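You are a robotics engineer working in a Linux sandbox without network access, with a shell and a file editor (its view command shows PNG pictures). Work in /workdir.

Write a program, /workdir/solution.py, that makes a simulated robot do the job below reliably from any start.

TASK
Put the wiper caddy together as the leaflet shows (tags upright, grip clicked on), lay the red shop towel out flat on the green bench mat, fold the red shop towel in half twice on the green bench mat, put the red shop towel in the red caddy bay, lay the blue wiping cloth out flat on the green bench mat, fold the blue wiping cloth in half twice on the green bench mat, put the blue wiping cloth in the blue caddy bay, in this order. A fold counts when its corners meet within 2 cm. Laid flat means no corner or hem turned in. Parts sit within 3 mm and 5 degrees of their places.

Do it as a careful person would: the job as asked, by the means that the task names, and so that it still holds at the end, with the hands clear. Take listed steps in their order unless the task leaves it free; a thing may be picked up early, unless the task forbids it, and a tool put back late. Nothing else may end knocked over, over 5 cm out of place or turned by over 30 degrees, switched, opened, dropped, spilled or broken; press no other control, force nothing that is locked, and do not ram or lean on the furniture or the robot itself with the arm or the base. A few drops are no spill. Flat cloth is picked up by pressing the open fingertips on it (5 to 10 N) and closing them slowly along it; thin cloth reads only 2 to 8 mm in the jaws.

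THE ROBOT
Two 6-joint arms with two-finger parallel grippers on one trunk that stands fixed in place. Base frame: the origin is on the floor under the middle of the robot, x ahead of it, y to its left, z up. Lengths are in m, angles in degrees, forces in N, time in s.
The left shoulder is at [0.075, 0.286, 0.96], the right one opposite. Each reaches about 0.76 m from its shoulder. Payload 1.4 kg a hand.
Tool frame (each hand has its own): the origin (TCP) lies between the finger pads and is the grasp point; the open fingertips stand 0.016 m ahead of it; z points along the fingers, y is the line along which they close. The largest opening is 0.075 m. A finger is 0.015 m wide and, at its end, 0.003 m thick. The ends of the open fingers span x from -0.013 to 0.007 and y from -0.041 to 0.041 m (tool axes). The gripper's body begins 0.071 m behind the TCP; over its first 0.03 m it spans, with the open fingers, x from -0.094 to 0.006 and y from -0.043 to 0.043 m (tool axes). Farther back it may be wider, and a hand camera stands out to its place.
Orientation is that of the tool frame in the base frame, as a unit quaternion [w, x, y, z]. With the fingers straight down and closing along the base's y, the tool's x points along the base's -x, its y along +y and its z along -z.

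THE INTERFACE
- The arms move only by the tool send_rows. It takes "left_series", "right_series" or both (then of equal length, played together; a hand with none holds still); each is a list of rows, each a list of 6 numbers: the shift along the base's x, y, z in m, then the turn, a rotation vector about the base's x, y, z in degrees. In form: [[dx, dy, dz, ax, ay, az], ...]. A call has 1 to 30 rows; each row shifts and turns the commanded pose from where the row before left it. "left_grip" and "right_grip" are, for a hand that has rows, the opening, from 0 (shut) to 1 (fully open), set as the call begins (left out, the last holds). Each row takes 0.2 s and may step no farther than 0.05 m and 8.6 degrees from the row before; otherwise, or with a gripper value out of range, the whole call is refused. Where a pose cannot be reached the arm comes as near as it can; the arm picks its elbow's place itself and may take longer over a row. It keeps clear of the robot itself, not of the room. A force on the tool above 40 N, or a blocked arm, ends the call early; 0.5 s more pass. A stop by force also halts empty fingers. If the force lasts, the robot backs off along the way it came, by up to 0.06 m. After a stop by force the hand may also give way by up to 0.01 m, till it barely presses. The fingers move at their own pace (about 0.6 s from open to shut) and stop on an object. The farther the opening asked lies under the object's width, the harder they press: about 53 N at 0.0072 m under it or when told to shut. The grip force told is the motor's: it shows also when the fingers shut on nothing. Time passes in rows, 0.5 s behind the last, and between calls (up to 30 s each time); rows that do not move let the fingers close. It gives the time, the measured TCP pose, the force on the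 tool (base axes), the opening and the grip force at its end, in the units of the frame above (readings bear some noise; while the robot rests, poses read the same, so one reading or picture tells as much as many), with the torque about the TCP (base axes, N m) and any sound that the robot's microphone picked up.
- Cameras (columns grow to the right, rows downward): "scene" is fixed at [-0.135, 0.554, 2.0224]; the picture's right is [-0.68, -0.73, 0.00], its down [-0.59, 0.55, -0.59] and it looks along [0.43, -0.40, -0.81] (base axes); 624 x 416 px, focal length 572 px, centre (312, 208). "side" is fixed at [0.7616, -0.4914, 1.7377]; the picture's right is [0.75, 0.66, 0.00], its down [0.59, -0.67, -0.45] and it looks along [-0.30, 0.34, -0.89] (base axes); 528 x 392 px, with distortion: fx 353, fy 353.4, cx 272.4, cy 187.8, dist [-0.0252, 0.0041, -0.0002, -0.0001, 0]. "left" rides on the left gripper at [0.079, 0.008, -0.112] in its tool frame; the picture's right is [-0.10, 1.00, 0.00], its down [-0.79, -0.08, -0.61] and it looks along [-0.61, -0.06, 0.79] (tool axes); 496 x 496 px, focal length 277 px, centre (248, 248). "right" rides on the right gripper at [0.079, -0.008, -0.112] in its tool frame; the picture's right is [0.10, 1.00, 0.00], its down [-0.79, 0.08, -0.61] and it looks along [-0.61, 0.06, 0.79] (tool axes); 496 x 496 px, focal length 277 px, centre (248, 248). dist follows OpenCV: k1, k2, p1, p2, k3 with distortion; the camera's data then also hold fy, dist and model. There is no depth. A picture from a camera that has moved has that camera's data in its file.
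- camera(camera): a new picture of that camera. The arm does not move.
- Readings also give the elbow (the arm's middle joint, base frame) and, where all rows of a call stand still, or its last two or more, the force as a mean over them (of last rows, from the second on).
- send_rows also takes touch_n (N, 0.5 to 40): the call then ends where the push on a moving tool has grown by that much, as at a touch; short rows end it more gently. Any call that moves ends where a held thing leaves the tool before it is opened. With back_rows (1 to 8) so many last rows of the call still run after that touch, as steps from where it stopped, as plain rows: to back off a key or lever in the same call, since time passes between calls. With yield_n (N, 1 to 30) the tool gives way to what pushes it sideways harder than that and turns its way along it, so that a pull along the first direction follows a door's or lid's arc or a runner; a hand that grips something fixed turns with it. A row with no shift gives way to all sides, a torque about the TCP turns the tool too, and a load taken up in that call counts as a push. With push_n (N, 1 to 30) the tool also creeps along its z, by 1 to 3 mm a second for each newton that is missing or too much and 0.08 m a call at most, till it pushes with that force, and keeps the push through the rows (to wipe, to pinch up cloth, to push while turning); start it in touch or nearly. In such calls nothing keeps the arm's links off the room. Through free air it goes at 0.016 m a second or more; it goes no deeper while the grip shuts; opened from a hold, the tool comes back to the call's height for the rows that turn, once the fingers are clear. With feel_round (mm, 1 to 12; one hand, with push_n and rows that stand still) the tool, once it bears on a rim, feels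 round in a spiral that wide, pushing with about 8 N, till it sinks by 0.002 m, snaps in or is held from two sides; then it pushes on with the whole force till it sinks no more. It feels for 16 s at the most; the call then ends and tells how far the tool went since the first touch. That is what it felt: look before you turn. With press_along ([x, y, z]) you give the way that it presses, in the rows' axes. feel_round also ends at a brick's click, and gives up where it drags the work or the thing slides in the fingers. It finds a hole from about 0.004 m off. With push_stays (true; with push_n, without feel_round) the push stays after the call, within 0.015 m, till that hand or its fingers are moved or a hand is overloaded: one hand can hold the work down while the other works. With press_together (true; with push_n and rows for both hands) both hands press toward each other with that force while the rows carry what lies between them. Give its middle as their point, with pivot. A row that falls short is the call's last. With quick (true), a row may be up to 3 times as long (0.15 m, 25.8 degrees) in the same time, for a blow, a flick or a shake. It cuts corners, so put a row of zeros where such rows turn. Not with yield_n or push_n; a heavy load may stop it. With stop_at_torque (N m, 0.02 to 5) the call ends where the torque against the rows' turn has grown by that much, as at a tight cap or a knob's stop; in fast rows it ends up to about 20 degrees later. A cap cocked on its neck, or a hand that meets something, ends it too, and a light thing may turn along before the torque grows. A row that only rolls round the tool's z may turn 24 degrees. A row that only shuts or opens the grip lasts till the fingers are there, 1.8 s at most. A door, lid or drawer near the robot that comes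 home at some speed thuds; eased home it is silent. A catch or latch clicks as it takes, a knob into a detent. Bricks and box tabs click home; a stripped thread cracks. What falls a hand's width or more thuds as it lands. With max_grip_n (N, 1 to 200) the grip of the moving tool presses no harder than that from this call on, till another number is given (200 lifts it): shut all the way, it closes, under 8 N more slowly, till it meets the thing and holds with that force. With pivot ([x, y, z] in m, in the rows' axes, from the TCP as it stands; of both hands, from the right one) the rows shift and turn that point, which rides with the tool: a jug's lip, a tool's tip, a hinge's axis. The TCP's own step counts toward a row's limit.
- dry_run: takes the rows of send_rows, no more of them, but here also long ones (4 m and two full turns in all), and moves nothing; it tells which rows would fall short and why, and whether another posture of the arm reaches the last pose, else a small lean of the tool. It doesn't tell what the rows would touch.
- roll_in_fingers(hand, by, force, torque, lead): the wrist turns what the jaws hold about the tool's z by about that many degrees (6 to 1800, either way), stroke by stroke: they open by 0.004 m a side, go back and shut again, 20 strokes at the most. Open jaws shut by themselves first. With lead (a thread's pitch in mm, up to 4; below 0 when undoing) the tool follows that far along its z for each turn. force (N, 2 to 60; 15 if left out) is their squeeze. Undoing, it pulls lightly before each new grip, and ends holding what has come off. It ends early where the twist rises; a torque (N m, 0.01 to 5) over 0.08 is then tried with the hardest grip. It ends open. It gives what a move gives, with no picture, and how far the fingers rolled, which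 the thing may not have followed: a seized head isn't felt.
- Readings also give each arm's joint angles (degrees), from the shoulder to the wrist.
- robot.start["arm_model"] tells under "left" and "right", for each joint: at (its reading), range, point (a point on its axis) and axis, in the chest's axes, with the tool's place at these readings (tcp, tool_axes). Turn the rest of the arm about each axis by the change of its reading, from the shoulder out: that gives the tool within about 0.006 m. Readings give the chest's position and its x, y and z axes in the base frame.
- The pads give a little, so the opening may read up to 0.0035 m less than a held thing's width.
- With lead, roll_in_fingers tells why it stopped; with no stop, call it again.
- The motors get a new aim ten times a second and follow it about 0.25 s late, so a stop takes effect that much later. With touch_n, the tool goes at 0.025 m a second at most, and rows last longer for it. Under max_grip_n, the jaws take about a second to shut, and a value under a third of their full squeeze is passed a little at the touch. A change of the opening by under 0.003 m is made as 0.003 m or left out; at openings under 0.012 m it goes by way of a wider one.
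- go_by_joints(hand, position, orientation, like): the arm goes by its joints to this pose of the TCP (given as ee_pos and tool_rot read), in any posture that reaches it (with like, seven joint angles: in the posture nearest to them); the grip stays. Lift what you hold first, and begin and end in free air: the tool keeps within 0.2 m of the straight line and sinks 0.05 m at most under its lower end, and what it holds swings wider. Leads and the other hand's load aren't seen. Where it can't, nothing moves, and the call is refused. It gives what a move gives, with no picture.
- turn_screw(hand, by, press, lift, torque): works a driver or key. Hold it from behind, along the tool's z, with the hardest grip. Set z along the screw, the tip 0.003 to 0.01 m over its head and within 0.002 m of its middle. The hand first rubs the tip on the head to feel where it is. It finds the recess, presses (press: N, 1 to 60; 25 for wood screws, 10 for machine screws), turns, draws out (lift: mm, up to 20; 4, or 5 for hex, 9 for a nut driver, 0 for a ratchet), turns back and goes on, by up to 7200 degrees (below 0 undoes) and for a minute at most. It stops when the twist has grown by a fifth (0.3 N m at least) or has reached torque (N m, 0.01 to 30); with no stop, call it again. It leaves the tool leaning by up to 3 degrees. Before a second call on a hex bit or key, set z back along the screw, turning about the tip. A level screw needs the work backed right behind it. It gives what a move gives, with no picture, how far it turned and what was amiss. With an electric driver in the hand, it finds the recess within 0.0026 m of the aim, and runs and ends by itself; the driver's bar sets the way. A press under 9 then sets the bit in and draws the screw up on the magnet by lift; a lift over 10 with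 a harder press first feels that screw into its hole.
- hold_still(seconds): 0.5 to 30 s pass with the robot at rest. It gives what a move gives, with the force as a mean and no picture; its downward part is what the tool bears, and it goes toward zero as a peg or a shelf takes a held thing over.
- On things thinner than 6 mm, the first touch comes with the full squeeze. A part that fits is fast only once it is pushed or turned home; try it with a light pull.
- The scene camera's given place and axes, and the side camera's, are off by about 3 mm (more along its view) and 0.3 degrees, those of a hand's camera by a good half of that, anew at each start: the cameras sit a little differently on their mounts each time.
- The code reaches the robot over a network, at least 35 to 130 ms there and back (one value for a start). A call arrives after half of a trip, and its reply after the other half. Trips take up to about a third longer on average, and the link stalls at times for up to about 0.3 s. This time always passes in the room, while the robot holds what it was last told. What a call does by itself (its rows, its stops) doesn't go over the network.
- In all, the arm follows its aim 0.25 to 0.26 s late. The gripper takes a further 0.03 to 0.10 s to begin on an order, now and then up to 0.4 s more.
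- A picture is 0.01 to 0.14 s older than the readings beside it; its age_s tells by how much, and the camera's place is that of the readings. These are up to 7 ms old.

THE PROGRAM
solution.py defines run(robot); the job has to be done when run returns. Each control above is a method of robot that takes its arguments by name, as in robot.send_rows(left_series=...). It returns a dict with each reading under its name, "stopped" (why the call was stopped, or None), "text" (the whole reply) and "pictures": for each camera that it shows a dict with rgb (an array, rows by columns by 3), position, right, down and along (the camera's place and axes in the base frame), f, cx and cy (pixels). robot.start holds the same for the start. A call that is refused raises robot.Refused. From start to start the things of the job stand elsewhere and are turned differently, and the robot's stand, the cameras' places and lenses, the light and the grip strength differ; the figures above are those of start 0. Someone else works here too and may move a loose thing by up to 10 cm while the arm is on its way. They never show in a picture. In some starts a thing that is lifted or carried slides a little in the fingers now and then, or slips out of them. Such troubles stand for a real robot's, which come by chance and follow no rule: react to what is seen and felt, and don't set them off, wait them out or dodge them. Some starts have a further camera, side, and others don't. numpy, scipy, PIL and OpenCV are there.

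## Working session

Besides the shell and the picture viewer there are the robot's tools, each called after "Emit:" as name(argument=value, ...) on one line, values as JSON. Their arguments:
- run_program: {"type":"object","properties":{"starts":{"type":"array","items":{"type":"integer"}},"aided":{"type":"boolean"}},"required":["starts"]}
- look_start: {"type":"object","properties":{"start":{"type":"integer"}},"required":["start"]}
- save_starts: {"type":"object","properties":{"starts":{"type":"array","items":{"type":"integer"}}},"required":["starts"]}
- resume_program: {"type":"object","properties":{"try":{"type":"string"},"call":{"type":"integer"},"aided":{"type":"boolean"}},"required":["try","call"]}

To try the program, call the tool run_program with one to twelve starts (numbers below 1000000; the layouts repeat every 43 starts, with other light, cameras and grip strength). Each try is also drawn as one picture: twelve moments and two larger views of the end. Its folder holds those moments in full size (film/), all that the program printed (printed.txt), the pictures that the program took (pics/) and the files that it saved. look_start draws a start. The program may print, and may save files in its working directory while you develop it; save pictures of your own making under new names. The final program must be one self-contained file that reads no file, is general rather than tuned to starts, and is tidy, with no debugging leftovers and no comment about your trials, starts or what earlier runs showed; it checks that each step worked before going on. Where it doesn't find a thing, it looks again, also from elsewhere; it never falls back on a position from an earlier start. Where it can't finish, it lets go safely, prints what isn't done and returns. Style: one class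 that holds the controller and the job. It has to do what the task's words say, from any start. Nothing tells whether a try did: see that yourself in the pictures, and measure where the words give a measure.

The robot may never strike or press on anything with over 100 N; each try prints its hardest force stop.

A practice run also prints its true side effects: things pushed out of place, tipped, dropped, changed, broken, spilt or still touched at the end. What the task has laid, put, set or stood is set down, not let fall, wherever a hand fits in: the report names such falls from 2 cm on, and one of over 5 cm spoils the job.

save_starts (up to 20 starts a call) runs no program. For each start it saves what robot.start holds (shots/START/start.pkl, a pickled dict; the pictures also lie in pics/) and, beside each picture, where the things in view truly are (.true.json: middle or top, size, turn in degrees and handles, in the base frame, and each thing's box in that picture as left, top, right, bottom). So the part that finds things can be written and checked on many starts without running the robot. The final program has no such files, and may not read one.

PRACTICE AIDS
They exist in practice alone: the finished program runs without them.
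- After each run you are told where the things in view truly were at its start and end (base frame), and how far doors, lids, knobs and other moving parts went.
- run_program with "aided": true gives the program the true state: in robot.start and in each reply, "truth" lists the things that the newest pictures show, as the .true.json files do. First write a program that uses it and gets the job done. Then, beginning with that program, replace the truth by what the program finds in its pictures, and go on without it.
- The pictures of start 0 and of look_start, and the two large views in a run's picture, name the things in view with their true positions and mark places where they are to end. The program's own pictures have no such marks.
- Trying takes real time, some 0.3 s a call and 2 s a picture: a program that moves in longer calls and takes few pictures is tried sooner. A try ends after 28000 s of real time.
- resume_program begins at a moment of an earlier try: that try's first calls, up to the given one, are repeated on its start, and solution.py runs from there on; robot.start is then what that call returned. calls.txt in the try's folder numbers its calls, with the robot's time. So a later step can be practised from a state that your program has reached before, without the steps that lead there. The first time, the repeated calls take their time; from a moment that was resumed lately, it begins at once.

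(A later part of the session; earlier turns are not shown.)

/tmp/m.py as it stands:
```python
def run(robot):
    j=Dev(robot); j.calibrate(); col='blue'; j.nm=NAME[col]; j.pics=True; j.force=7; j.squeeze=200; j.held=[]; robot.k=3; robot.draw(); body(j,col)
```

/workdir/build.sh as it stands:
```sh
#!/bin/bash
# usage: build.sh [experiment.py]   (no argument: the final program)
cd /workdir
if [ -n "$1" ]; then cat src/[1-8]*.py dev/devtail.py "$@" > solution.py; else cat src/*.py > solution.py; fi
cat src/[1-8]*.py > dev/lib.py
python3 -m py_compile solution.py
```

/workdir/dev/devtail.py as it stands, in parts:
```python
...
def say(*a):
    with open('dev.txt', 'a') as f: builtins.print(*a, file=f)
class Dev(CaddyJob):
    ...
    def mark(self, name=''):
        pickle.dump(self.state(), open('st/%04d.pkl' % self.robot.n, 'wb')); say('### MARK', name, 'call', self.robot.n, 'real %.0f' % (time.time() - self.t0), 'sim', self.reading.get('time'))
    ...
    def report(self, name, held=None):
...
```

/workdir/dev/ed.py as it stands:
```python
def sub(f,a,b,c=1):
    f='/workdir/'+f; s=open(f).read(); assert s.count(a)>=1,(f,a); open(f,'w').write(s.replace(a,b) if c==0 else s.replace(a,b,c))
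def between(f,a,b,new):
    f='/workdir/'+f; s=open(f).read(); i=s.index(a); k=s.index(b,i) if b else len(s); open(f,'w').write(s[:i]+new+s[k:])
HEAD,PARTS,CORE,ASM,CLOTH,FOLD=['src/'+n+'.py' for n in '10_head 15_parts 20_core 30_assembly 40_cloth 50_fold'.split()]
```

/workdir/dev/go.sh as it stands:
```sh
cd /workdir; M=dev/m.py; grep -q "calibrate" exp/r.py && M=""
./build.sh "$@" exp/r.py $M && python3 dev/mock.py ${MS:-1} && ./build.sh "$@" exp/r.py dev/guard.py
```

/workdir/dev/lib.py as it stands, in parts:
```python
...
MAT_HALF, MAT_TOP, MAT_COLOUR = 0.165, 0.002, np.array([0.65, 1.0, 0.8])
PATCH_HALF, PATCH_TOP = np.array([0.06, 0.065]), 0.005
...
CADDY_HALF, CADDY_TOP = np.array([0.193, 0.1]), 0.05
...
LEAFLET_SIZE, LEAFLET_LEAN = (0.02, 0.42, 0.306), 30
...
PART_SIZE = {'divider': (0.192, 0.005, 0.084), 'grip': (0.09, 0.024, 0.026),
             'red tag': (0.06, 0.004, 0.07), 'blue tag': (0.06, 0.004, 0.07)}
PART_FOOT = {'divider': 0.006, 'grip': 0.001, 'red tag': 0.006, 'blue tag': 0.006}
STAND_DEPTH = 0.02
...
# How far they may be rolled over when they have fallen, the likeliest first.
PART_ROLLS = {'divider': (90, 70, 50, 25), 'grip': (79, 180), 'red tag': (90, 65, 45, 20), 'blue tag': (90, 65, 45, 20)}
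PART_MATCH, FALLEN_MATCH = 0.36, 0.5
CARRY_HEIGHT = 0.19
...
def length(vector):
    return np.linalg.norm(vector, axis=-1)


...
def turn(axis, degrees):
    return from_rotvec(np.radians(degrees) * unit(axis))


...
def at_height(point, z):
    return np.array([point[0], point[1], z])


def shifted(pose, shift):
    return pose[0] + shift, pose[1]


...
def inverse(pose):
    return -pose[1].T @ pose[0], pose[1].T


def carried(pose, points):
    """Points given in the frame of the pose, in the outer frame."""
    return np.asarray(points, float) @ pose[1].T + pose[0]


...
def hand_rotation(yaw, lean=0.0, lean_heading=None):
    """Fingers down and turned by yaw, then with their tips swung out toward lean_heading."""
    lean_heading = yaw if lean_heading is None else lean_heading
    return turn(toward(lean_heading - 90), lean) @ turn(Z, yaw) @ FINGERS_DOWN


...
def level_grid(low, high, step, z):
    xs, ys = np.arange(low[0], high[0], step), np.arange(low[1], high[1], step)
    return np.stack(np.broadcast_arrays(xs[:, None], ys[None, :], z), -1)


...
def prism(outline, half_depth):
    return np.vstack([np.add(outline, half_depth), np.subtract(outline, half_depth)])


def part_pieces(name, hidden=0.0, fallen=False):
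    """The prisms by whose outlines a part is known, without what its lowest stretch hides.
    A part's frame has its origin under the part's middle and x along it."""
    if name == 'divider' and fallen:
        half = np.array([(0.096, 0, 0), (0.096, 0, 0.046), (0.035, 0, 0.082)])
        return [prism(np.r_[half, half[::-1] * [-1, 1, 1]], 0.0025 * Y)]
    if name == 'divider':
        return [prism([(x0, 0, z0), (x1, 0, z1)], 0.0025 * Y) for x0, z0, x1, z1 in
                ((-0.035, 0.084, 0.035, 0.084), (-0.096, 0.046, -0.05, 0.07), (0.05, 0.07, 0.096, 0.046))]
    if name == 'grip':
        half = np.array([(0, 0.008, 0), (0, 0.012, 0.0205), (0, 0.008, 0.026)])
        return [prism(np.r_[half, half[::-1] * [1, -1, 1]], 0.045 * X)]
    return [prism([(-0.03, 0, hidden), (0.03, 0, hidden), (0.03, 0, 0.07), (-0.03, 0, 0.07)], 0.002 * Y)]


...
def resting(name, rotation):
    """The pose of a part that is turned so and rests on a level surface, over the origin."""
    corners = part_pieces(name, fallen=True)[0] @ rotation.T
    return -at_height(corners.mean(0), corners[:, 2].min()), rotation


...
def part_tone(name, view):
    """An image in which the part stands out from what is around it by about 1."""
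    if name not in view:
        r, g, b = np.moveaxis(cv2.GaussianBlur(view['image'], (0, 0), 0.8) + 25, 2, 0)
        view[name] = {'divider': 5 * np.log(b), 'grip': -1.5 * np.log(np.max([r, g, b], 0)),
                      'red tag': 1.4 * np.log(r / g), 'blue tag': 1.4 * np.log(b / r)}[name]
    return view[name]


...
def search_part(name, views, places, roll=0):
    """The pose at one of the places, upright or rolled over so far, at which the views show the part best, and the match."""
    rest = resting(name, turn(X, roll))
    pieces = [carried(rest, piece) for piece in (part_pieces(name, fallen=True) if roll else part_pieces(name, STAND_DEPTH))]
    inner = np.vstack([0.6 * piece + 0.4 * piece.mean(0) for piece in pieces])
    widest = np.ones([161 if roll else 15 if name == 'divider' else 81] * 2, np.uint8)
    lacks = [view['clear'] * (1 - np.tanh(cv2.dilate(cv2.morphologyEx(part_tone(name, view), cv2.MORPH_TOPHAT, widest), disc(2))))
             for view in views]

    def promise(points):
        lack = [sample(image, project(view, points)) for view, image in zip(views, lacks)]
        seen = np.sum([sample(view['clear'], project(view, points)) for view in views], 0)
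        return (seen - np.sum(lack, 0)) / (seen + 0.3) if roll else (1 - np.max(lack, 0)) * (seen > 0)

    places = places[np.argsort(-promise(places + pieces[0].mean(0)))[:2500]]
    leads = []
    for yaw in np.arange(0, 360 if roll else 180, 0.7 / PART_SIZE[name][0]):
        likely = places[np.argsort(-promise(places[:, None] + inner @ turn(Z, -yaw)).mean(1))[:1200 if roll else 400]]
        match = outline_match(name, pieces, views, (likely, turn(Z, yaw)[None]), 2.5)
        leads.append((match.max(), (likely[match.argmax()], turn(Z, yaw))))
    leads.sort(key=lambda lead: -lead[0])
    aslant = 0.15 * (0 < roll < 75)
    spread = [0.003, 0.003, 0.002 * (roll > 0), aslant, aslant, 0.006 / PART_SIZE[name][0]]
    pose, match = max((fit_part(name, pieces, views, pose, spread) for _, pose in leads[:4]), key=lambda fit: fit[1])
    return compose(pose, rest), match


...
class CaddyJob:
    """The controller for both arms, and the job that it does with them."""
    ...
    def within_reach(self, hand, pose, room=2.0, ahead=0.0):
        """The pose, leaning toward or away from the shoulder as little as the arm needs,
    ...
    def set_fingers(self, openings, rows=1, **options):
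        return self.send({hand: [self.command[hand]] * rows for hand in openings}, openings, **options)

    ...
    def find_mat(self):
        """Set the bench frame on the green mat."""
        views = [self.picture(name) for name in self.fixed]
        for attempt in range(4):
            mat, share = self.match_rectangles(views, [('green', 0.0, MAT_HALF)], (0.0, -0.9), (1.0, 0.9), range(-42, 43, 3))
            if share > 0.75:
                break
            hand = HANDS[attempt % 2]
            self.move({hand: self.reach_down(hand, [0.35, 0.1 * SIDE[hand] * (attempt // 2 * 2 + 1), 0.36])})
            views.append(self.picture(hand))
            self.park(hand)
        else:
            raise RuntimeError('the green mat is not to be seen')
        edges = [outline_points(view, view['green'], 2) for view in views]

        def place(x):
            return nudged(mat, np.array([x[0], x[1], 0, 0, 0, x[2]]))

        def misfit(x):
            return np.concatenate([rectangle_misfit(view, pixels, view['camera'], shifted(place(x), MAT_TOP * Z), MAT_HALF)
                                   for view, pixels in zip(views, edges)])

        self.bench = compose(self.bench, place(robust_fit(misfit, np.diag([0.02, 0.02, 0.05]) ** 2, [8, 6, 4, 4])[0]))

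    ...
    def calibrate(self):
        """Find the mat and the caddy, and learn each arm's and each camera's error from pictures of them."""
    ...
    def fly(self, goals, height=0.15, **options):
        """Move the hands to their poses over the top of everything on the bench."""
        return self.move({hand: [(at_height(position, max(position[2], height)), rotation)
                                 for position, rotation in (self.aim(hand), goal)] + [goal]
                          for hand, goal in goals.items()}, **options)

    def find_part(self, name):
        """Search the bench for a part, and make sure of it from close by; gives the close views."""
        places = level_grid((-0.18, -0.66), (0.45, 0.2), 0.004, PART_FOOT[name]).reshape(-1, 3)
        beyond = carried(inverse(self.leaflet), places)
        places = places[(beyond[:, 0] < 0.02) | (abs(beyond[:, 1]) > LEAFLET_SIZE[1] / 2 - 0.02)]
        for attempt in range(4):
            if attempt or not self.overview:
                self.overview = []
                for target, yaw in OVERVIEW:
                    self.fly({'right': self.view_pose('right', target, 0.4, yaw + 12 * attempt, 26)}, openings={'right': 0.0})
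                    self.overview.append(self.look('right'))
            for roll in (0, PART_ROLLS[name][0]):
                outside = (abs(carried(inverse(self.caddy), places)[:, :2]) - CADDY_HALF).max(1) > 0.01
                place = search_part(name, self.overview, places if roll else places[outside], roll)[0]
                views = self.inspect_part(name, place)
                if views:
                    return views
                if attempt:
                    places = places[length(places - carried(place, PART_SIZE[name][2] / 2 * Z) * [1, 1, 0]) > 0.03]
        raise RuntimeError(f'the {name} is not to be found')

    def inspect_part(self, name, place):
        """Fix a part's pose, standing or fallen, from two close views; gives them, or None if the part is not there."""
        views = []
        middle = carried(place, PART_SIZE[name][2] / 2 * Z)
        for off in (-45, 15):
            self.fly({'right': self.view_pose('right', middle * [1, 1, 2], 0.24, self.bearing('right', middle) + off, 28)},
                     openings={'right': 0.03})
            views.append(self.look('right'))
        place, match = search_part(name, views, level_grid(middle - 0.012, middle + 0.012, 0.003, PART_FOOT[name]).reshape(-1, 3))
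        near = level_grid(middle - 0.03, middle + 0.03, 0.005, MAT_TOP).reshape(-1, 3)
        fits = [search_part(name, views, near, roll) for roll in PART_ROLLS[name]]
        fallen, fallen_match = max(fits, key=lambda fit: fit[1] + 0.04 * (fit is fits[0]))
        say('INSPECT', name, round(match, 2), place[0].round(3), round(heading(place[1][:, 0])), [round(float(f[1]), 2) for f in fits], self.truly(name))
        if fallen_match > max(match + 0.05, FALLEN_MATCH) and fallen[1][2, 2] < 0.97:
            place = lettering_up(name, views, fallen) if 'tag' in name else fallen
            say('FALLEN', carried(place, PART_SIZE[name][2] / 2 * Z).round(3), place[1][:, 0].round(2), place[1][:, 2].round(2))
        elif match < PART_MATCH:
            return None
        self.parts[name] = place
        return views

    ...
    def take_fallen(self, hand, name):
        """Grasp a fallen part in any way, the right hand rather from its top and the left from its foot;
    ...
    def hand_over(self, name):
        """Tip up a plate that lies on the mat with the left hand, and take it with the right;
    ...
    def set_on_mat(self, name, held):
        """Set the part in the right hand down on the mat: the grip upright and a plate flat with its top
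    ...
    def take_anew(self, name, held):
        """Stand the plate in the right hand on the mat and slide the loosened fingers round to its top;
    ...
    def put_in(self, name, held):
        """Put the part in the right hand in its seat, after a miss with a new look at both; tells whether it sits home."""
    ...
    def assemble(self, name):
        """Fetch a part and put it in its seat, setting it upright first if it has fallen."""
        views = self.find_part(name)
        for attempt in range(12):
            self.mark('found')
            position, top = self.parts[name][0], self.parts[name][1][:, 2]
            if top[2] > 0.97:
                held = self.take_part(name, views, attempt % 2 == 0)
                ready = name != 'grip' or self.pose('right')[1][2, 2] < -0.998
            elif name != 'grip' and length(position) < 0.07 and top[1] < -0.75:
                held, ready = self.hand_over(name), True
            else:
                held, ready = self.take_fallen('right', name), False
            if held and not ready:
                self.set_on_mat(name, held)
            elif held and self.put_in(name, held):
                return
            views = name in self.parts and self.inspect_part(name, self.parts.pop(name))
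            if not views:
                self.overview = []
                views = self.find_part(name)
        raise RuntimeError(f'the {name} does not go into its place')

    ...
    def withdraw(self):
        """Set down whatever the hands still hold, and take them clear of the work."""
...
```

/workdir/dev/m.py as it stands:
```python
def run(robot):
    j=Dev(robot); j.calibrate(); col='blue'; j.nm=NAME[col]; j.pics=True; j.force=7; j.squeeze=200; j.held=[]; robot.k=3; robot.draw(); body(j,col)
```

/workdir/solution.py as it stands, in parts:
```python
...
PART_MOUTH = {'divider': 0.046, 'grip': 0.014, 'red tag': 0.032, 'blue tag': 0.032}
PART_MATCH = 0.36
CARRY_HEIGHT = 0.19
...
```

```bash
cd /workdir; cat > /tmp/e.py <<'E'
from ed import *
sub(PARTS,'''        half = np.array([(0, 0.008, 0), (0, 0.012, 0.0205), (0, 0.008, 0.026)])
        return [prism(np.r_[half, half[::-1] * [1, -1, 1]], 0.045 * X)]
''','''        half = np.array([(0.044, 0.007, 0), (0.043, 0.0115, 0.022), (0.041, 0.0075, 0.026)])
        end = np.r_[half, half[::-1] * [1, -1, 1]]
        return [np.r_[end, end * [-1, 1, 1]]]
''')
sub(PARTS,"'blue tag': 1.4 * np.log(b / r)","'blue tag': 1.9 * np.log(2 * b / (r + g))")
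sub(PARTS,"[0.003, 0.003, 0.002 * (roll > 0), aslant, aslant,","[0.003, 0.003, 0.0007 + aslant / 100, aslant, aslant,")
sub(HEAD,"PART_MATCH, FALLEN_MATCH = 0.36, 0.5","PART_MATCH = 0.36")
sub(HEAD,"'grip': (79, 180)","'grip': (78, 180)")
sub(HEAD,"'grip': 0.001, 'red tag'","'grip': 0.0, 'red tag'")
sub(ASM,"    def find_part(",'''    def places_on_bench(self, low, high, step):
        """A grid of points on the bench, the mat and the caddy's floor, and how far outside the caddy each lies."""
        places = level_grid(low, high, step, 0.0).reshape(-1, 3)
        outside = (abs(carried(inverse(self.caddy), places)[:, :2]) - CADDY_HALF).max(1)
        places[:, 2] = np.where(outside < 0, PATCH_TOP, MAT_TOP * (abs(places).max(1) < MAT_HALF))
        return places, outside

    def find_part(''')
between(ASM,"        places = level_grid((-0.18, -0.66)","        for attempt in range(4):",'''        places, outside = self.places_on_bench((-0.18, -0.66), (0.45, 0.2), 0.004)
        beyond = carried(inverse(self.leaflet), places)
        left = (beyond[:, 0] < 0.02) | (abs(beyond[:, 1]) > LEAFLET_SIZE[1] / 2 - 0.02)
''')
between(ASM,"            for roll in (0, PART_ROLLS[name][0]):","        raise RuntimeError(f'the {name} is not to be found')",'''            for roll, where in ((0, places[left & (outside > 0.01)] + PART_FOOT[name] * Z), (PART_ROLLS[name][0], places[left])):
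                place = search_part(name, self.overview, where, roll)[0]
                views = self.inspect_part(name, place)
                if views:
                    return views
                if attempt:
                    left &= length((places - carried(place, PART_SIZE[name][2] / 2 * Z))[:, :2]) > 0.03
''')
between(ASM,"        place, match = search_part(name, views, level_grid(middle","        say('INSPECT'",'''        place, match = search_part(name, views, self.places_on_bench(middle - 0.015, middle + 0.015, 0.003)[0] + PART_FOOT[name] * Z)
        near = self.places_on_bench(middle - 0.03, middle + 0.03, 0.004)[0]
        fits = [(*search_part(name, views, near, roll), roll) for roll in PART_ROLLS[name]]
        fallen, fallen_match, _ = max(fits, key=lambda fit: fit[1] + 0.04 * (fit[2] > 75))
''')
sub(ASM,"max(match + 0.05, FALLEN_MATCH) and fallen[1][2, 2] < 0.97","max(match + 0.02, PART_MATCH) and fallen[1][2, 2] < 0.96")
sub(ASM,"        elif match < PART_MATCH:\n            return None\n        self.parts[name] = place\n        return views","        elif match < PART_MATCH:\n            return None\n        self.parts[name] = place\n        return views")
sub(ASM,"if top[2] > 0.97:","if top[2] > 0.96:")
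E
cd dev; PYTHONPATH=. python3 /tmp/e.py; cd ..; cp exp/r.py exp/batch046.py; cat > exp/r.py <<'E'
class Late(BaseException): pass
def run(robot):
    j=Dev(robot); j.calibrate(); j.mark('cal'); mock='mock' in os.getcwd()
    s=int(os.getcwd().split('start')[-1]); rng=np.random.default_rng(s)
    todo={n:True for n in (('divider','grip'),('grip','red tag'),('red tag','blue tag'))[s%3]}
    fit=j.fit_in
    def fit_in(name,held):
        if todo.pop(name,None):
            p=[(0.0,-0.08),(0.12,-0.3),(0.2,-0.17),(-0.05,-0.3),(-0.08,-0.05)][rng.integers(5)]
            if name=='divider': p=[(0.0,-0.05),(0.1,-0.1)][rng.integers(2)]
            if name=='red tag' and p==(-0.05,-0.3): p=(0.12,-0.3)
            if name=='blue tag' and p==(0.12,-0.3): p=(-0.05,-0.3)
            j.fly({'right':j.within_reach('right',(at_height(p,0.17),turn(X,rng.uniform(-35,35))@hand_rotation(rng.uniform(-40,70))),3)},0.19)
            j.set_fingers({'right':0.05},rows=3); say('DROP',name,p); j.report(name)
            return False
        if j.reading['time']>520: raise Late
        return fit(name,held)
    Dev.fit_in=lambda self,n,h: fit_in(n,h)
    ins=j.inspect_part
    def inspect(n,p):
        if j.reading['time']>520: raise Late
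        return ins(n,p)
    Dev.inspect_part=lambda self,n,p: inspect(n,p)
    if mock:
        for n in PART_SIZE:
            j.parts[n]=shifted(resting(n,turn(Z,130)@turn(X,PART_ROLLS[n][0])),np.array([0.1,-0.05,0.002]))
            t=time.time(); h=j.take_fallen('right',n); j.reading['right_opening']=0.03; j.set_on_mat(n,h); say(time.time()-t)
            if n!='grip':
                o=CaddyJob.opening; Dev.opening=lambda self,h: 0.06 if h=='left' else o(self,h)
                h=j.hand_over(n); j.take_anew(n,h); j.put_in(n,h); Dev.opening=o
            j.parts={}
        j.withdraw()
    try:
        for n in PART_SIZE:
            try: j.assemble(n); say('DONE',n,j.reading['time']); j.report(n)
            except RuntimeError as e:
                say('ERR',e); j.mark('err')
                if mock: break
    except Late: say('LATE')
    j.withdraw()
E
time bash dev/go.sh; grep -E 'RESCUE|SETDOWN|HANDOVER|ERR|^[0-9.]+$' /tmp/mock/x_start1/dev.txt
```

```text
ok sim 543 real 123
RESCUE right divider [  3.   4.  -0. 140.] 0.075
SETDOWN divider 0 -20 [ -0.  -5.   0. -11.]
0.40541601181030273
RESCUE left divider [ -2.  -4.   0. -30.] 0.075
HANDOVER 0.031051484180232364
RESCUE right grip [  0.  -0.   0. 130.] 0.047
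SETDOWN grip -15 -20 [ 59. -21.   0. 160.]
1.2042145729064941
RESCUE right red tag [ 6. -8.  0. 40.] 0.075
SETDOWN red tag 0 20 [ -9.  -3.   0. -70.]
0.3784637451171875
RESCUE left red tag [-14.  -5.   0. -70.] 0.075
HANDOVER 0.0023164733774487037
RESCUE right blue tag [ 6. -8.  0. 40.] 0.075
SETDOWN blue tag 0 20 [ -9.  -3.   0. -70.]
0.34350037574768066
RESCUE left blue tag [-14.  -5.   0. -70.] 0.075
HANDOVER 0.0023164733774487106
SETDOWN blue tag -25 0 [65. -0.  0. -0.]
RESCUE right divider [ -1.  -5.   0. -10.] 0.075
SETDOWN divider 0 -10 [  2.   4.  -0. 160.]
RESCUE right divider [ -1.  -5.   0. -10.] 0.075
SETDOWN divider 0 -10 [  2.   4.  -0. 160.]
RESCUE right divider [ -1.  -5.   0. -10.] 0.075
SETDOWN divider 0 -10 [  2.   4.  -0. 160.]
real	2m4.533s
user	2m3.347s
sys	0m1.304s
```

Emit:
run_program(starts=[141,142,143,144,145,146,147,148,149,150,151,152], aided=true)

```text
start 141: the program ran to its end; ended at 530 s after 279 calls; force stops 0; side effects: none; picture: runs/047_start141/film.png
truly, at the start (base frame, m): divider middle [0.31, -0.51, 0.788], turned -6.0 degrees; red tag middle [0.479, -0.507, 0.781], turned 5.0 degrees; blue tag middle [0.67, -0.414, 0.781], turned 12.0 degrees; carry grip middle [0.565, -0.155, 0.754], turned 166.0 degrees; red shop towel middle [0.29, 0.32, 0.761], its own corners [[0.331, 0.339, 0.741], [0.385, 0.285, 0.752], [0.196, 0.32, 0.742], [0.237, 0.397, 0.747]], 28% lying open; green bench mat top [0.375, -0.05, 0.742], turned -90.0 degrees; red caddy bay top [0.318, -0.355, 0.744], turned -90.0 degrees; blue wiping cloth middle [0.504, 0.309, 0.76], its own corners [[0.419, 0.313, 0.741], [0.452, 0.236, 0.741], [0.481, 0.221, 0.743], [0.548, 0.42, 0.741]], 22% lying open; blue caddy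 bay top [0.512, -0.355, 0.744], turned -90.0 degrees; divider stand middle [0.31, -0.51, 0.753], turned -6.0 degrees; wiper caddy middle [0.415, -0.351, 0.765], turned -90.0 degrees; first tag stand middle [0.479, -0.507, 0.753], turned 5.0 degrees
truly, at the end (base frame, m): divider middle [0.489, -0.146, 0.744], turned -83.0 degrees; red tag middle [0.49, -0.153, 0.749], turned 2.0 degrees; blue tag middle [0.67, -0.414, 0.781], turned 12.0 degrees; carry grip middle [0.387, -0.093, 0.753], turned -139.0 degrees; red shop towel middle [0.29, 0.32, 0.761], its own corners [[0.331, 0.339, 0.741], [0.385, 0.285, 0.752], [0.196, 0.32, 0.742], [0.237, 0.397, 0.747]], 28% lying open; green bench mat top [0.375, -0.05, 0.742], turned -90.0 degrees; red caddy bay top [0.318, -0.355, 0.744], turned -90.0 degrees; blue wiping cloth middle [0.504, 0.309, 0.76], its own corners [[0.419, 0.313, 0.741], [0.452, 0.236, 0.741], [0.481, 0.221, 0.743], [0.548, 0.42, 0.741]], 22% lying open; blue caddy bay top [0.512, -0.356, 0.744], turned -90.0 degrees; divider stand middle [0.31, -0.509, 0.753], turned -7.0 degrees; wiper caddy middle [0.415, -0.352, 0.765], turned -90.0 degrees; first tag stand middle [0.479, -0.506, 0.753], turned 6.0 degrees; orange lead middle [0.43, 0.725, 0.743]

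start 142: the program ran to its end; ended at 565 s after 295 calls; force stops 0; side effects: none; picture: runs/047_start142/film.png
truly, at the start (base frame, m): divider middle [0.371, -0.51, 0.788], turned 1.0 degrees; red tag middle [0.523, -0.524, 0.781], turned 0.0 degrees; blue tag middle [0.722, -0.489, 0.781], turned 23.0 degrees; carry grip middle [0.62, -0.061, 0.753], turned 115.0 degrees; red shop towel middle [0.372, 0.242, 0.757], its own corners [[0.409, 0.259, 0.741], [0.454, 0.201, 0.743], [0.275, 0.244, 0.741], [0.325, 0.312, 0.741]], 24% lying open; green bench mat top [0.425, -0.05, 0.742], turned -90.0 degrees; red caddy bay top [0.368, -0.355, 0.744], turned -90.0 degrees; blue wiping cloth middle [0.59, 0.275, 0.763], its own corners [[0.53, 0.265, 0.741], [0.567, 0.183, 0.741], [0.581, 0.192, 0.761], [0.611, 0.396, 0.741]], 22% lying open; blue caddy bay top [0.562, -0.355, 0.744], turned -90.0 degrees; divider stand middle [0.371, -0.51, 0.753], turned 1.0 degrees; first tag stand middle [0.523, -0.524, 0.753], turned 0.0 degrees; wiper caddy middle [0.465, -0.351, 0.765], turned -90.0 degrees; return spring middle [0.435, -0.903, 0.746], turned -90.0 degrees
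truly, at the end (base frame, m): divider middle [0.465, -0.356, 0.786], turned -90.0 degrees; red tag middle [0.412, -0.038, 0.76], turned 10.0 degrees; blue tag middle [0.424, -0.13, 0.777], turned 25.0 degrees; carry grip middle [0.422, -0.067, 0.753], turned 10.0 degrees; red shop towel middle [0.372, 0.242, 0.757], its own corners [[0.409, 0.259, 0.741], [0.454, 0.201, 0.743], [0.275, 0.244, 0.741], [0.325, 0.312, 0.741]], 24% lying open; green bench mat top [0.425, -0.05, 0.742], turned -90.0 degrees; red caddy bay top [0.368, -0.355, 0.744], turned -90.0 degrees; blue wiping cloth middle [0.59, 0.275, 0.763], its own corners [[0.53, 0.265, 0.741], [0.567, 0.183, 0.741], [0.581, 0.192, 0.761], [0.611, 0.396, 0.741]], 22% lying open; blue caddy bay top [0.562, -0.355, 0.744], turned -90.0 degrees; divider stand middle [0.37, -0.508, 0.753], turned 2.0 degrees; wiper caddy middle [0.465, -0.351, 0.765], turned -90.0 degrees; first tag stand middle [0.523, -0.522, 0.753], turned -1.0 degrees; orange lead middle [0.48, 0.725, 0.743]

start 143: the program ran to its end; ended at 408 s after 242 calls; force stops 0; side effects: none; picture: runs/047_start143/film.png
truly, at the start (base frame, m): divider middle [0.361, -0.467, 0.788], turned 13.0 degrees; red tag middle [0.522, -0.456, 0.781], turned 11.0 degrees; blue tag middle [0.618, -0.507, 0.781], turned 32.0 degrees; carry grip middle [0.62, -0.082, 0.753], turned -92.0 degrees; red shop towel middle [0.349, 0.325, 0.758], its own corners [[0.38, 0.355, 0.741], [0.425, 0.322, 0.771], [0.268, 0.285, 0.741], [0.272, 0.383, 0.741]], 28% lying open; green bench mat top [0.425, 0.0, 0.742], turned -90.0 degrees; red caddy bay top [0.368, -0.305, 0.744], turned -90.0 degrees; blue wiping cloth middle [0.629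, 0.34, 0.76], its own corners [[0.548, 0.323, 0.741], [0.607, 0.247, 0.743], [0.596, 0.247, 0.754], [0.646, 0.466, 0.741]], 24% lying open; blue caddy bay top [0.562, -0.305, 0.744], turned -90.0 degrees; divider stand middle [0.361, -0.467, 0.753], turned 13.0 degrees; first tag stand middle [0.522, -0.456, 0.753], turned 11.0 degrees; wiper caddy middle [0.465, -0.301, 0.765], turned -90.0 degrees; second tag stand middle [0.618, -0.507, 0.753], turned 32.0 degrees
truly, at the end (base frame, m): divider middle [0.465, -0.305, 0.786], turned 90.0 degrees; red tag middle [0.365, -0.202, 0.779], turned 180.0 degrees; blue tag middle [0.64, -0.106, 0.742], turned 55.0 degrees; carry grip middle [0.465, -0.305, 0.827], turned -90.0 degrees; red shop towel middle [0.349, 0.325, 0.758], its own corners [[0.38, 0.355, 0.741], [0.425, 0.322, 0.771], [0.268, 0.285, 0.741], [0.272, 0.383, 0.741]], 28% lying open; green bench mat top [0.425, 0.0, 0.742], turned -90.0 degrees; red caddy bay top [0.368, -0.305, 0.744], turned -90.0 degrees; blue wiping cloth middle [0.629, 0.34, 0.76], its own corners [[0.548, 0.323, 0.741], [0.607, 0.247, 0.743], [0.596, 0.247, 0.754], [0.646, 0.466, 0.741]], 24% lying open; blue caddy bay top [0.562, -0.305, 0.744], turned -90.0 degrees; divider stand middle [0.36, -0.465, 0.753], turned 13.0 degrees; wiper caddy middle [0.465, -0.301, 0.765], turned -90.0 degrees; first tag stand middle [0.521, -0.454, 0.753], turned 12.0 degrees; second tag stand middle [0.616, -0.504, 0.753], turned 33.0 degrees

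start 144: the program ran to its end; ended at 529 s after 220 calls; force stops 0; side effects: none; picture: runs/047_start144/film.png
truly, at the start (base frame, m): divider middle [0.359, -0.469, 0.788], turned -3.0 degrees; red tag middle [0.514, -0.452, 0.781], turned -2.0 degrees; blue tag middle [0.667, -0.447, 0.781], turned -8.0 degrees; carry grip middle [0.628, -0.066, 0.753], turned -89.0 degrees; red shop towel middle [0.373, 0.269, 0.756], its own corners [[0.406, 0.252, 0.741], [0.431, 0.199, 0.743], [0.281, 0.306, 0.741], [0.35, 0.364, 0.749]], 26% lying open; green bench mat top [0.425, 0.0, 0.742], turned -90.0 degrees; red caddy bay top [0.368, -0.305, 0.744], turned -90.0 degrees; blue wiping cloth middle [0.604, 0.3, 0.757], its own corners [[0.538, 0.275, 0.741], [0.624, 0.214, 0.741], [0.59, 0.188, 0.781], [0.567, 0.423, 0.741]], 28% lying open; blue caddy bay top [0.562, -0.305, 0.744], turned -90.0 degrees; divider stand middle [0.359, -0.469, 0.753], turned -3.0 degrees; first tag stand middle [0.514, -0.452, 0.753], turned -2.0 degrees; wiper caddy middle [0.465, -0.301, 0.765], turned -90.0 degrees
truly, at the end (base frame, m): divider middle [0.609, -0.138, 0.744], turned -23.0 degrees; red tag middle [0.514, -0.452, 0.781], turned -2.0 degrees; blue tag middle [0.667, -0.447, 0.781], turned -8.0 degrees; carry grip middle [0.432, -0.015, 0.753], turned -20.0 degrees; red shop towel middle [0.373, 0.269, 0.756], its own corners [[0.406, 0.252, 0.741], [0.431, 0.199, 0.743], [0.281, 0.306, 0.741], [0.35, 0.364, 0.749]], 26% lying open; green bench mat top [0.425, 0.0, 0.742], turned -90.0 degrees; red caddy bay top [0.368, -0.305, 0.744], turned -90.0 degrees; blue wiping cloth middle [0.604, 0.3, 0.757], its own corners [[0.538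, 0.275, 0.741], [0.624, 0.214, 0.741], [0.59, 0.188, 0.781], [0.567, 0.423, 0.741]], 28% lying open; blue caddy bay top [0.562, -0.305, 0.744], turned -90.0 degrees; divider stand middle [0.359, -0.468, 0.753], turned -3.0 degrees; wiper caddy middle [0.465, -0.301, 0.765], turned -90.0 degrees; first tag stand middle [0.514, -0.452, 0.753], turned -2.0 degrees

start 145: the program ran to its end; ended at 549 s after 332 calls; force stops 0; side effects: none; picture: runs/047_start145/film.png
truly, at the start (base frame, m): divider middle [0.347, -0.5, 0.788], turned -6.0 degrees; red tag middle [0.522, -0.461, 0.781], turned -8.0 degrees; blue tag middle [0.747, -0.422, 0.781], turned -24.0 degrees; carry grip middle [0.632, -0.074, 0.753], turned -98.0 degrees; red shop towel middle [0.388, 0.307, 0.761], its own corners [[0.415, 0.32, 0.741], [0.474, 0.269, 0.751], [0.316, 0.315, 0.741], [0.346, 0.376, 0.742]], 25% lying open; green bench mat top [0.425, 0.0, 0.742], turned -90.0 degrees; red caddy bay top [0.368, -0.305, 0.744], turned -90.0 degrees; blue wiping cloth middle [0.578, 0.328, 0.762], its own corners [[0.511, 0.318, 0.741], [0.573, 0.254, 0.744], [0.602, 0.239, 0.741], [0.564, 0.438, 0.741]], 21% lying open; blue caddy bay top [0.562, -0.305, 0.744], turned -90.0 degrees; divider stand middle [0.347, -0.5, 0.753], turned -6.0 degrees; wiper caddy middle [0.465, -0.301, 0.765], turned -90.0 degrees; first tag stand middle [0.522, -0.461, 0.753], turned -8.0 degrees
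truly, at the end (base frame, m): divider middle [0.465, -0.305, 0.786], turned 90.0 degrees; red tag middle [0.365, -0.202, 0.779], turned 0.0 degrees; blue tag middle [0.428, -0.078, 0.777], turned 31.0 degrees; carry grip middle [0.465, -0.305, 0.827], turned 90.0 degrees; red shop towel middle [0.388, 0.307, 0.761], its own corners [[0.415, 0.32, 0.741], [0.474, 0.269, 0.751], [0.316, 0.315, 0.741], [0.346, 0.376, 0.742]], 25% lying open; green bench mat top [0.425, 0.0, 0.742], turned -90.0 degrees; red caddy bay top [0.368, -0.305, 0.744], turned -90.0 degrees; blue wiping cloth middle [0.578, 0.328, 0.762], its own corners [[0.511, 0.318, 0.741], [0.573, 0.254, 0.744], [0.602, 0.239, 0.741], [0.564, 0.438, 0.741]], 21% lying open; blue caddy bay top [0.562, -0.305, 0.744], turned -90.0 degrees; divider stand middle [0.347, -0.499, 0.753], turned -5.0 degrees; wiper caddy middle [0.465, -0.301, 0.765], turned -90.0 degrees; first tag stand middle [0.523, -0.461, 0.753], turned -8.0 degrees

start 146: the program ran to its end; ended at 555 s after 321 calls; force stops 0; side effects: none; picture: runs/047_start146/film.png
truly, at the start (base frame, m): divider middle [0.376, -0.501, 0.788], turned -17.0 degrees; red tag middle [0.531, -0.478, 0.781], turned 6.0 degrees; blue tag middle [0.7, -0.463, 0.781], turned 10.0 degrees; carry grip middle [0.645, -0.106, 0.753], turned -87.0 degrees; red shop towel middle [0.342, 0.254, 0.758], its own corners [[0.38, 0.272, 0.741], [0.436, 0.223, 0.749], [0.245, 0.226, 0.741], [0.275, 0.318, 0.744]], 26% lying open; green bench mat top [0.425, 0.0, 0.742], turned -90.0 degrees; red caddy bay top [0.368, -0.305, 0.744], turned -90.0 degrees; blue wiping cloth middle [0.619, 0.35, 0.759], its own corners [[0.548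, 0.334, 0.741], [0.597, 0.254, 0.741], [0.64, 0.32, 0.79], [0.618, 0.489, 0.741]], 27% lying open; blue caddy bay top [0.562, -0.305, 0.744], turned -90.0 degrees; divider stand middle [0.376, -0.501, 0.753], turned -17.0 degrees; wiper caddy middle [0.465, -0.301, 0.765], turned -90.0 degrees; first tag stand middle [0.531, -0.478, 0.753], turned 6.0 degrees
truly, at the end (base frame, m): divider middle [0.465, -0.305, 0.786], turned 90.0 degrees; red tag middle [0.365, -0.203, 0.779], turned -180.0 degrees; blue tag middle [0.406, -0.047, 0.744], turned -148.0 degrees; carry grip middle [0.465, -0.305, 0.827], turned 90.0 degrees; red shop towel middle [0.342, 0.254, 0.758], its own corners [[0.38, 0.272, 0.741], [0.436, 0.223, 0.749], [0.245, 0.226, 0.741], [0.275, 0.318, 0.744]], 26% lying open; green bench mat top [0.425, 0.0, 0.742], turned -90.0 degrees; red caddy bay top [0.368, -0.305, 0.744], turned -90.0 degrees; blue wiping cloth middle [0.619, 0.35, 0.759], its own corners [[0.548, 0.334, 0.741], [0.597, 0.254, 0.741], [0.64, 0.32, 0.79], [0.618, 0.489, 0.741]], 27% lying open; blue caddy bay top [0.562, -0.305, 0.744], turned -90.0 degrees; divider stand middle [0.376, -0.501, 0.753], turned -17.0 degrees; wiper caddy middle [0.465, -0.301, 0.765], turned -90.0 degrees; first tag stand middle [0.531, -0.478, 0.753], turned 6.0 degrees

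start 147: the program ran to its end; ended at 549 s after 293 calls; force stops 0; side effects: none; picture: runs/047_start147/film.png
truly, at the start (base frame, m): divider middle [0.362, -0.498, 0.788], turned -31.0 degrees; red tag middle [0.521, -0.488, 0.781], turned -33.0 degrees; blue tag middle [0.64, -0.473, 0.781], turned 18.0 degrees; carry grip middle [0.648, -0.059, 0.753], turned -90.0 degrees; red shop towel middle [0.395, 0.256, 0.758], its own corners [[0.43, 0.291, 0.741], [0.494, 0.235, 0.744], [0.296, 0.227, 0.741], [0.336, 0.323, 0.745]], 26% lying open; green bench mat top [0.425, 0.0, 0.742], turned -90.0 degrees; red caddy bay top [0.368, -0.305, 0.744], turned -90.0 degrees; blue wiping cloth middle [0.618, 0.336, 0.76], its own corners [[0.556, 0.306, 0.741], [0.622, 0.258, 0.741], [0.618, 0.234, 0.741], [0.581, 0.462, 0.741]], 27% lying open; blue caddy bay top [0.562, -0.305, 0.744], turned -90.0 degrees; divider stand middle [0.362, -0.498, 0.753], turned -31.0 degrees; first tag stand middle [0.521, -0.488, 0.753], turned -33.0 degrees; wiper caddy middle [0.465, -0.301, 0.765], turned -90.0 degrees; second tag stand middle [0.64, -0.473, 0.753], turned 18.0 degrees
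truly, at the end (base frame, m): divider middle [0.522, -0.038, 0.744], turned 34.0 degrees; red tag middle [0.364, -0.203, 0.779], turned 0.0 degrees; blue tag middle [0.427, -0.081, 0.777], turned 31.0 degrees; carry grip middle [0.676, -0.057, 0.753], turned -117.0 degrees; red shop towel middle [0.395, 0.256, 0.758], its own corners [[0.43, 0.291, 0.741], [0.494, 0.235, 0.744], [0.296, 0.227, 0.741], [0.336, 0.323, 0.745]], 26% lying open; green bench mat top [0.425, 0.0, 0.742], turned -90.0 degrees; red caddy bay top [0.368, -0.306, 0.744], turned -90.0 degrees; blue wiping cloth middle [0.618, 0.336, 0.76], its own corners [[0.556, 0.306, 0.741], [0.622, 0.258, 0.741], [0.618, 0.234, 0.741], [0.581, 0.462, 0.741]], 27% lying open; blue caddy bay top [0.562, -0.306, 0.744], turned -90.0 degrees; divider stand middle [0.362, -0.498, 0.753], turned -31.0 degrees; wiper caddy middle [0.465, -0.302, 0.765], turned -90.0 degrees; first tag stand middle [0.522, -0.486, 0.753], turned -32.0 degrees

start 148: the program ran to its end; ended at 534 s after 316 calls; force stops 0; side effects: none; picture: runs/047_start148/film.png
truly, at the start (base frame, m): divider middle [0.359, -0.495, 0.788], turned -15.0 degrees; red tag middle [0.511, -0.503, 0.781], turned 9.0 degrees; blue tag middle [0.621, -0.5, 0.781], turned -18.0 degrees; carry grip middle [0.723, -0.252, 0.753], turned 149.0 degrees; red shop towel middle [0.368, 0.379, 0.76], its own corners [[0.397, 0.371, 0.741], [0.423, 0.304, 0.751], [0.291, 0.421, 0.741], [0.366, 0.458, 0.741]], 23% lying open; green bench mat top [0.425, 0.0, 0.742], turned -90.0 degrees; red caddy bay top [0.368, -0.305, 0.744], turned -90.0 degrees; blue wiping cloth middle [0.607, 0.29, 0.761], its own corners [[0.536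, 0.251, 0.741], [0.594, 0.199, 0.741], [0.589, 0.2, 0.749], [0.591, 0.415, 0.741]], 25% lying open; blue caddy bay top [0.562, -0.305, 0.744], turned -90.0 degrees; divider stand middle [0.359, -0.495, 0.753], turned -15.0 degrees; first tag stand middle [0.511, -0.503, 0.753], turned 9.0 degrees; wiper caddy middle [0.465, -0.301, 0.765], turned -90.0 degrees
truly, at the end (base frame, m): divider middle [0.465, -0.306, 0.786], turned -90.0 degrees; red tag middle [0.589, -0.357, 0.746], turned 54.0 degrees; blue tag middle [0.448, -0.115, 0.744], turned 31.0 degrees; carry grip middle [0.465, -0.306, 0.827], turned 90.0 degrees; red shop towel middle [0.368, 0.379, 0.76], its own corners [[0.397, 0.371, 0.741], [0.423, 0.304, 0.751], [0.291, 0.421, 0.741], [0.366, 0.458, 0.741]], 23% lying open; green bench mat top [0.425, 0.0, 0.742], turned -90.0 degrees; red caddy bay top [0.368, -0.305, 0.744], turned -90.0 degrees; blue wiping cloth middle [0.607, 0.29, 0.761], its own corners [[0.536, 0.251, 0.741], [0.594, 0.199, 0.741], [0.589, 0.2, 0.749], [0.591, 0.415, 0.741]], 25% lying open; blue caddy bay top [0.562, -0.305, 0.744], turned -90.0 degrees; divider stand middle [0.359, -0.494, 0.753], turned -15.0 degrees; wiper caddy middle [0.465, -0.301, 0.765], turned -90.0 degrees; first tag stand middle [0.511, -0.502, 0.753], turned 9.0 degrees; second tag stand middle [0.621, -0.501, 0.753], turned -17.0 degrees

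start 149: the program ran to its end; ended at 567 s after 321 calls; force stops 0; side effects: none; picture: runs/047_start149/film.png
truly, at the start (base frame, m): divider middle [0.359, -0.457, 0.788], turned -5.0 degrees; red tag middle [0.522, -0.465, 0.781], turned 6.0 degrees; blue tag middle [0.7, -0.451, 0.781], turned 12.0 degrees; carry grip middle [0.628, -0.065, 0.753], turned -113.0 degrees; red shop towel middle [0.369, 0.265, 0.757], its own corners [[0.426, 0.285, 0.741], [0.463, 0.206, 0.748], [0.266, 0.299, 0.741], [0.375, 0.347, 0.741]], 28% lying open; green bench mat top [0.425, 0.0, 0.742], turned -90.0 degrees; red caddy bay top [0.368, -0.305, 0.744], turned -90.0 degrees; blue wiping cloth middle [0.592, 0.333, 0.759], its own corners [[0.525, 0.293, 0.741], [0.602, 0.241, 0.741], [0.606, 0.233, 0.759], [0.552, 0.44, 0.741]], 23% lying open; blue caddy bay top [0.562, -0.305, 0.744], turned -90.0 degrees; divider stand middle [0.359, -0.457, 0.753], turned -5.0 degrees; first tag stand middle [0.522, -0.465, 0.753], turned 6.0 degrees; wiper caddy middle [0.465, -0.301, 0.765], turned -90.0 degrees
truly, at the end (base frame, m): divider middle [0.464, -0.306, 0.786], turned -90.0 degrees; red tag middle [0.365, -0.203, 0.779], turned 180.0 degrees; blue tag middle [0.41, -0.053, 0.744], turned -149.0 degrees; carry grip middle [0.464, -0.306, 0.827], turned -90.0 degrees; red shop towel middle [0.369, 0.265, 0.757], its own corners [[0.426, 0.285, 0.741], [0.463, 0.206, 0.748], [0.266, 0.299, 0.741], [0.375, 0.347, 0.741]], 28% lying open; green bench mat top [0.425, 0.0, 0.742], turned -90.0 degrees; red caddy bay top [0.368, -0.305, 0.744], turned -90.0 degrees; blue wiping cloth middle [0.592, 0.333, 0.759], its own corners [[0.525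, 0.293, 0.741], [0.602, 0.241, 0.741], [0.606, 0.233, 0.759], [0.552, 0.44, 0.741]], 23% lying open; blue caddy bay top [0.562, -0.305, 0.744], turned -90.0 degrees; divider stand middle [0.359, -0.457, 0.753], turned -5.0 degrees; wiper caddy middle [0.465, -0.301, 0.765], turned -90.0 degrees; first tag stand middle [0.521, -0.466, 0.753], turned 6.0 degrees

start 150: the program ran to its end; ended at 538 s after 325 calls; force stops 0; side effects: none; picture: runs/047_start150/film.png
truly, at the start (base frame, m): divider middle [0.361, -0.483, 0.788], turned 2.0 degrees; red tag middle [0.528, -0.46, 0.781], turned 3.0 degrees; blue tag middle [0.497, -0.539, 0.781], turned 24.0 degrees; carry grip middle [0.667, -0.129, 0.753], turned 82.0 degrees; red shop towel middle [0.335, 0.342, 0.76], its own corners [[0.377, 0.363, 0.741], [0.421, 0.295, 0.749], [0.246, 0.35, 0.741], [0.299, 0.415, 0.741]], 29% lying open; green bench mat top [0.425, 0.0, 0.742], turned -90.0 degrees; red caddy bay top [0.368, -0.305, 0.744], turned -90.0 degrees; blue wiping cloth middle [0.563, 0.36, 0.765], its own corners [[0.504, 0.358, 0.741], [0.537, 0.272, 0.748], [0.594, 0.306, 0.741], [0.555, 0.475, 0.741]], 19% lying open; blue caddy bay top [0.562, -0.305, 0.744], turned -90.0 degrees; divider stand middle [0.361, -0.483, 0.753], turned 2.0 degrees; second tag stand middle [0.497, -0.539, 0.753], turned 24.0 degrees; wiper caddy middle [0.465, -0.301, 0.765], turned -90.0 degrees; first tag stand middle [0.528, -0.46, 0.753], turned 3.0 degrees
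truly, at the end (base frame, m): divider middle [0.422, 0.014, 0.744], turned 43.0 degrees; red tag middle [0.528, -0.46, 0.781], turned 3.0 degrees; blue tag middle [0.497, -0.539, 0.781], turned 24.0 degrees; carry grip middle [0.427, -0.028, 0.76], turned 0.0 degrees; red shop towel middle [0.335, 0.342, 0.76], its own corners [[0.377, 0.363, 0.741], [0.421, 0.295, 0.749], [0.246, 0.35, 0.741], [0.299, 0.415, 0.741]], 29% lying open; green bench mat top [0.425, 0.0, 0.742], turned -90.0 degrees; red caddy bay top [0.368, -0.305, 0.744], turned -90.0 degrees; blue wiping cloth middle [0.563, 0.36, 0.765], its own corners [[0.504, 0.358, 0.741], [0.537, 0.272, 0.748], [0.594, 0.306, 0.741], [0.555, 0.475, 0.741]], 19% lying open; blue caddy bay top [0.562, -0.305, 0.744], turned -90.0 degrees; divider stand middle [0.36, -0.481, 0.753], turned 2.0 degrees; wiper caddy middle [0.465, -0.301, 0.765], turned -90.0 degrees; second tag stand middle [0.497, -0.539, 0.753], turned 24.0 degrees; first tag stand middle [0.528, -0.46, 0.753], turned 3.0 degrees

start 151: the program ran to its end; ended at 550 s after 323 calls; force stops 0; side effects: none; picture: runs/047_start151/film.png
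truly, at the start (base frame, m): divider middle [0.363, -0.529, 0.788], turned -9.0 degrees; red tag middle [0.525, -0.547, 0.781], turned 6.0 degrees; blue tag middle [0.638, -0.542, 0.781], turned -36.0 degrees; carry grip middle [0.583, -0.148, 0.755], turned 73.0 degrees; red shop towel middle [0.353, 0.245, 0.756], its own corners [[0.402, 0.268, 0.741], [0.449, 0.199, 0.748], [0.276, 0.266, 0.741], [0.313, 0.334, 0.743]], 28% lying open; green bench mat top [0.425, -0.05, 0.742], turned -90.0 degrees; red caddy bay top [0.368, -0.355, 0.744], turned -90.0 degrees; blue wiping cloth middle [0.586, 0.285, 0.758], its own corners [[0.508, 0.271, 0.741], [0.557, 0.195, 0.741], [0.564, 0.18, 0.741], [0.6, 0.416, 0.741]], 27% lying open; blue caddy bay top [0.562, -0.355, 0.744], turned -90.0 degrees; divider stand middle [0.363, -0.529, 0.753], turned -9.0 degrees; wiper caddy middle [0.465, -0.351, 0.765], turned -90.0 degrees; first tag stand middle [0.525, -0.547, 0.753], turned 6.0 degrees
truly, at the end (base frame, m): divider middle [0.465, -0.354, 0.786], turned -90.0 degrees; red tag middle [0.365, -0.253, 0.779], turned 180.0 degrees; blue tag middle [0.41, -0.093, 0.744], turned 26.0 degrees; carry grip middle [0.465, -0.354, 0.827], turned 90.0 degrees; red shop towel middle [0.353, 0.245, 0.756], its own corners [[0.402, 0.268, 0.741], [0.449, 0.199, 0.748], [0.276, 0.266, 0.741], [0.313, 0.334, 0.743]], 28% lying open; green bench mat top [0.425, -0.05, 0.742], turned -90.0 degrees; red caddy bay top [0.368, -0.355, 0.744], turned -90.0 degrees; blue wiping cloth middle [0.586, 0.285, 0.758], its own corners [[0.508, 0.271, 0.741], [0.557, 0.195, 0.741], [0.564, 0.18, 0.741], [0.6, 0.416, 0.741]], 27% lying open; blue caddy bay top [0.562, -0.355, 0.744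], turned -90.0 degrees; divider stand middle [0.364, -0.526, 0.753], turned -10.0 degrees; wiper caddy middle [0.465, -0.351, 0.765], turned -90.0 degrees; first tag stand middle [0.525, -0.547, 0.753], turned 6.0 degrees; orange lead middle [0.48, 0.725, 0.743]

start 152: the program ran to its end; ended at 551 s after 306 calls; force stops 0; side effects: none; picture: runs/047_start152/film.png
truly, at the start (base frame, m): divider middle [0.362, -0.478, 0.788], turned 16.0 degrees; red tag middle [0.513, -0.473, 0.781], turned 24.0 degrees; blue tag middle [0.663, -0.471, 0.781], turned -16.0 degrees; carry grip middle [0.613, -0.033, 0.754], turned -169.0 degrees; red shop towel middle [0.346, 0.32, 0.757], its own corners [[0.381, 0.359, 0.741], [0.445, 0.304, 0.75], [0.262, 0.306, 0.741], [0.285, 0.383, 0.742]], 27% lying open; green bench mat top [0.425, 0.0, 0.742], turned -90.0 degrees; red caddy bay top [0.368, -0.305, 0.744], turned -90.0 degrees; blue wiping cloth middle [0.575, 0.289, 0.761], its own corners [[0.511, 0.293, 0.741], [0.539, 0.204, 0.759], [0.601, 0.211, 0.741], [0.565, 0.384, 0.741]], 20% lying open; blue caddy bay top [0.562, -0.305, 0.744], turned -90.0 degrees; divider stand middle [0.362, -0.478, 0.753], turned 16.0 degrees; first tag stand middle [0.513, -0.473, 0.753], turned 24.0 degrees; wiper caddy middle [0.465, -0.301, 0.765], turned -90.0 degrees
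truly, at the end (base frame, m): divider middle [0.465, -0.306, 0.786], turned -90.0 degrees; red tag middle [0.603, -0.367, 0.746], turned 95.0 degrees; blue tag middle [0.406, -0.046, 0.744], turned 32.0 degrees; carry grip middle [0.465, -0.306, 0.827], turned 90.0 degrees; red shop towel middle [0.346, 0.32, 0.757], its own corners [[0.381, 0.359, 0.741], [0.445, 0.304, 0.75], [0.262, 0.306, 0.741], [0.285, 0.383, 0.742]], 27% lying open; green bench mat top [0.425, 0.0, 0.742], turned -90.0 degrees; red caddy bay top [0.368, -0.305, 0.744], turned -90.0 degrees; blue wiping cloth middle [0.575, 0.289, 0.761], its own corners [[0.511, 0.293, 0.741], [0.539, 0.204, 0.759], [0.601, 0.211, 0.741], [0.565, 0.384, 0.741]], 20% lying open; blue caddy bay top [0.562, -0.305, 0.744], turned -90.0 degrees; divider stand middle [0.362, -0.477, 0.753], turned 17.0 degrees; wiper caddy middle [0.465, -0.301, 0.765], turned -90.0 degrees; first tag stand middle [0.514, -0.476, 0.753], turned 24.0 degrees
```

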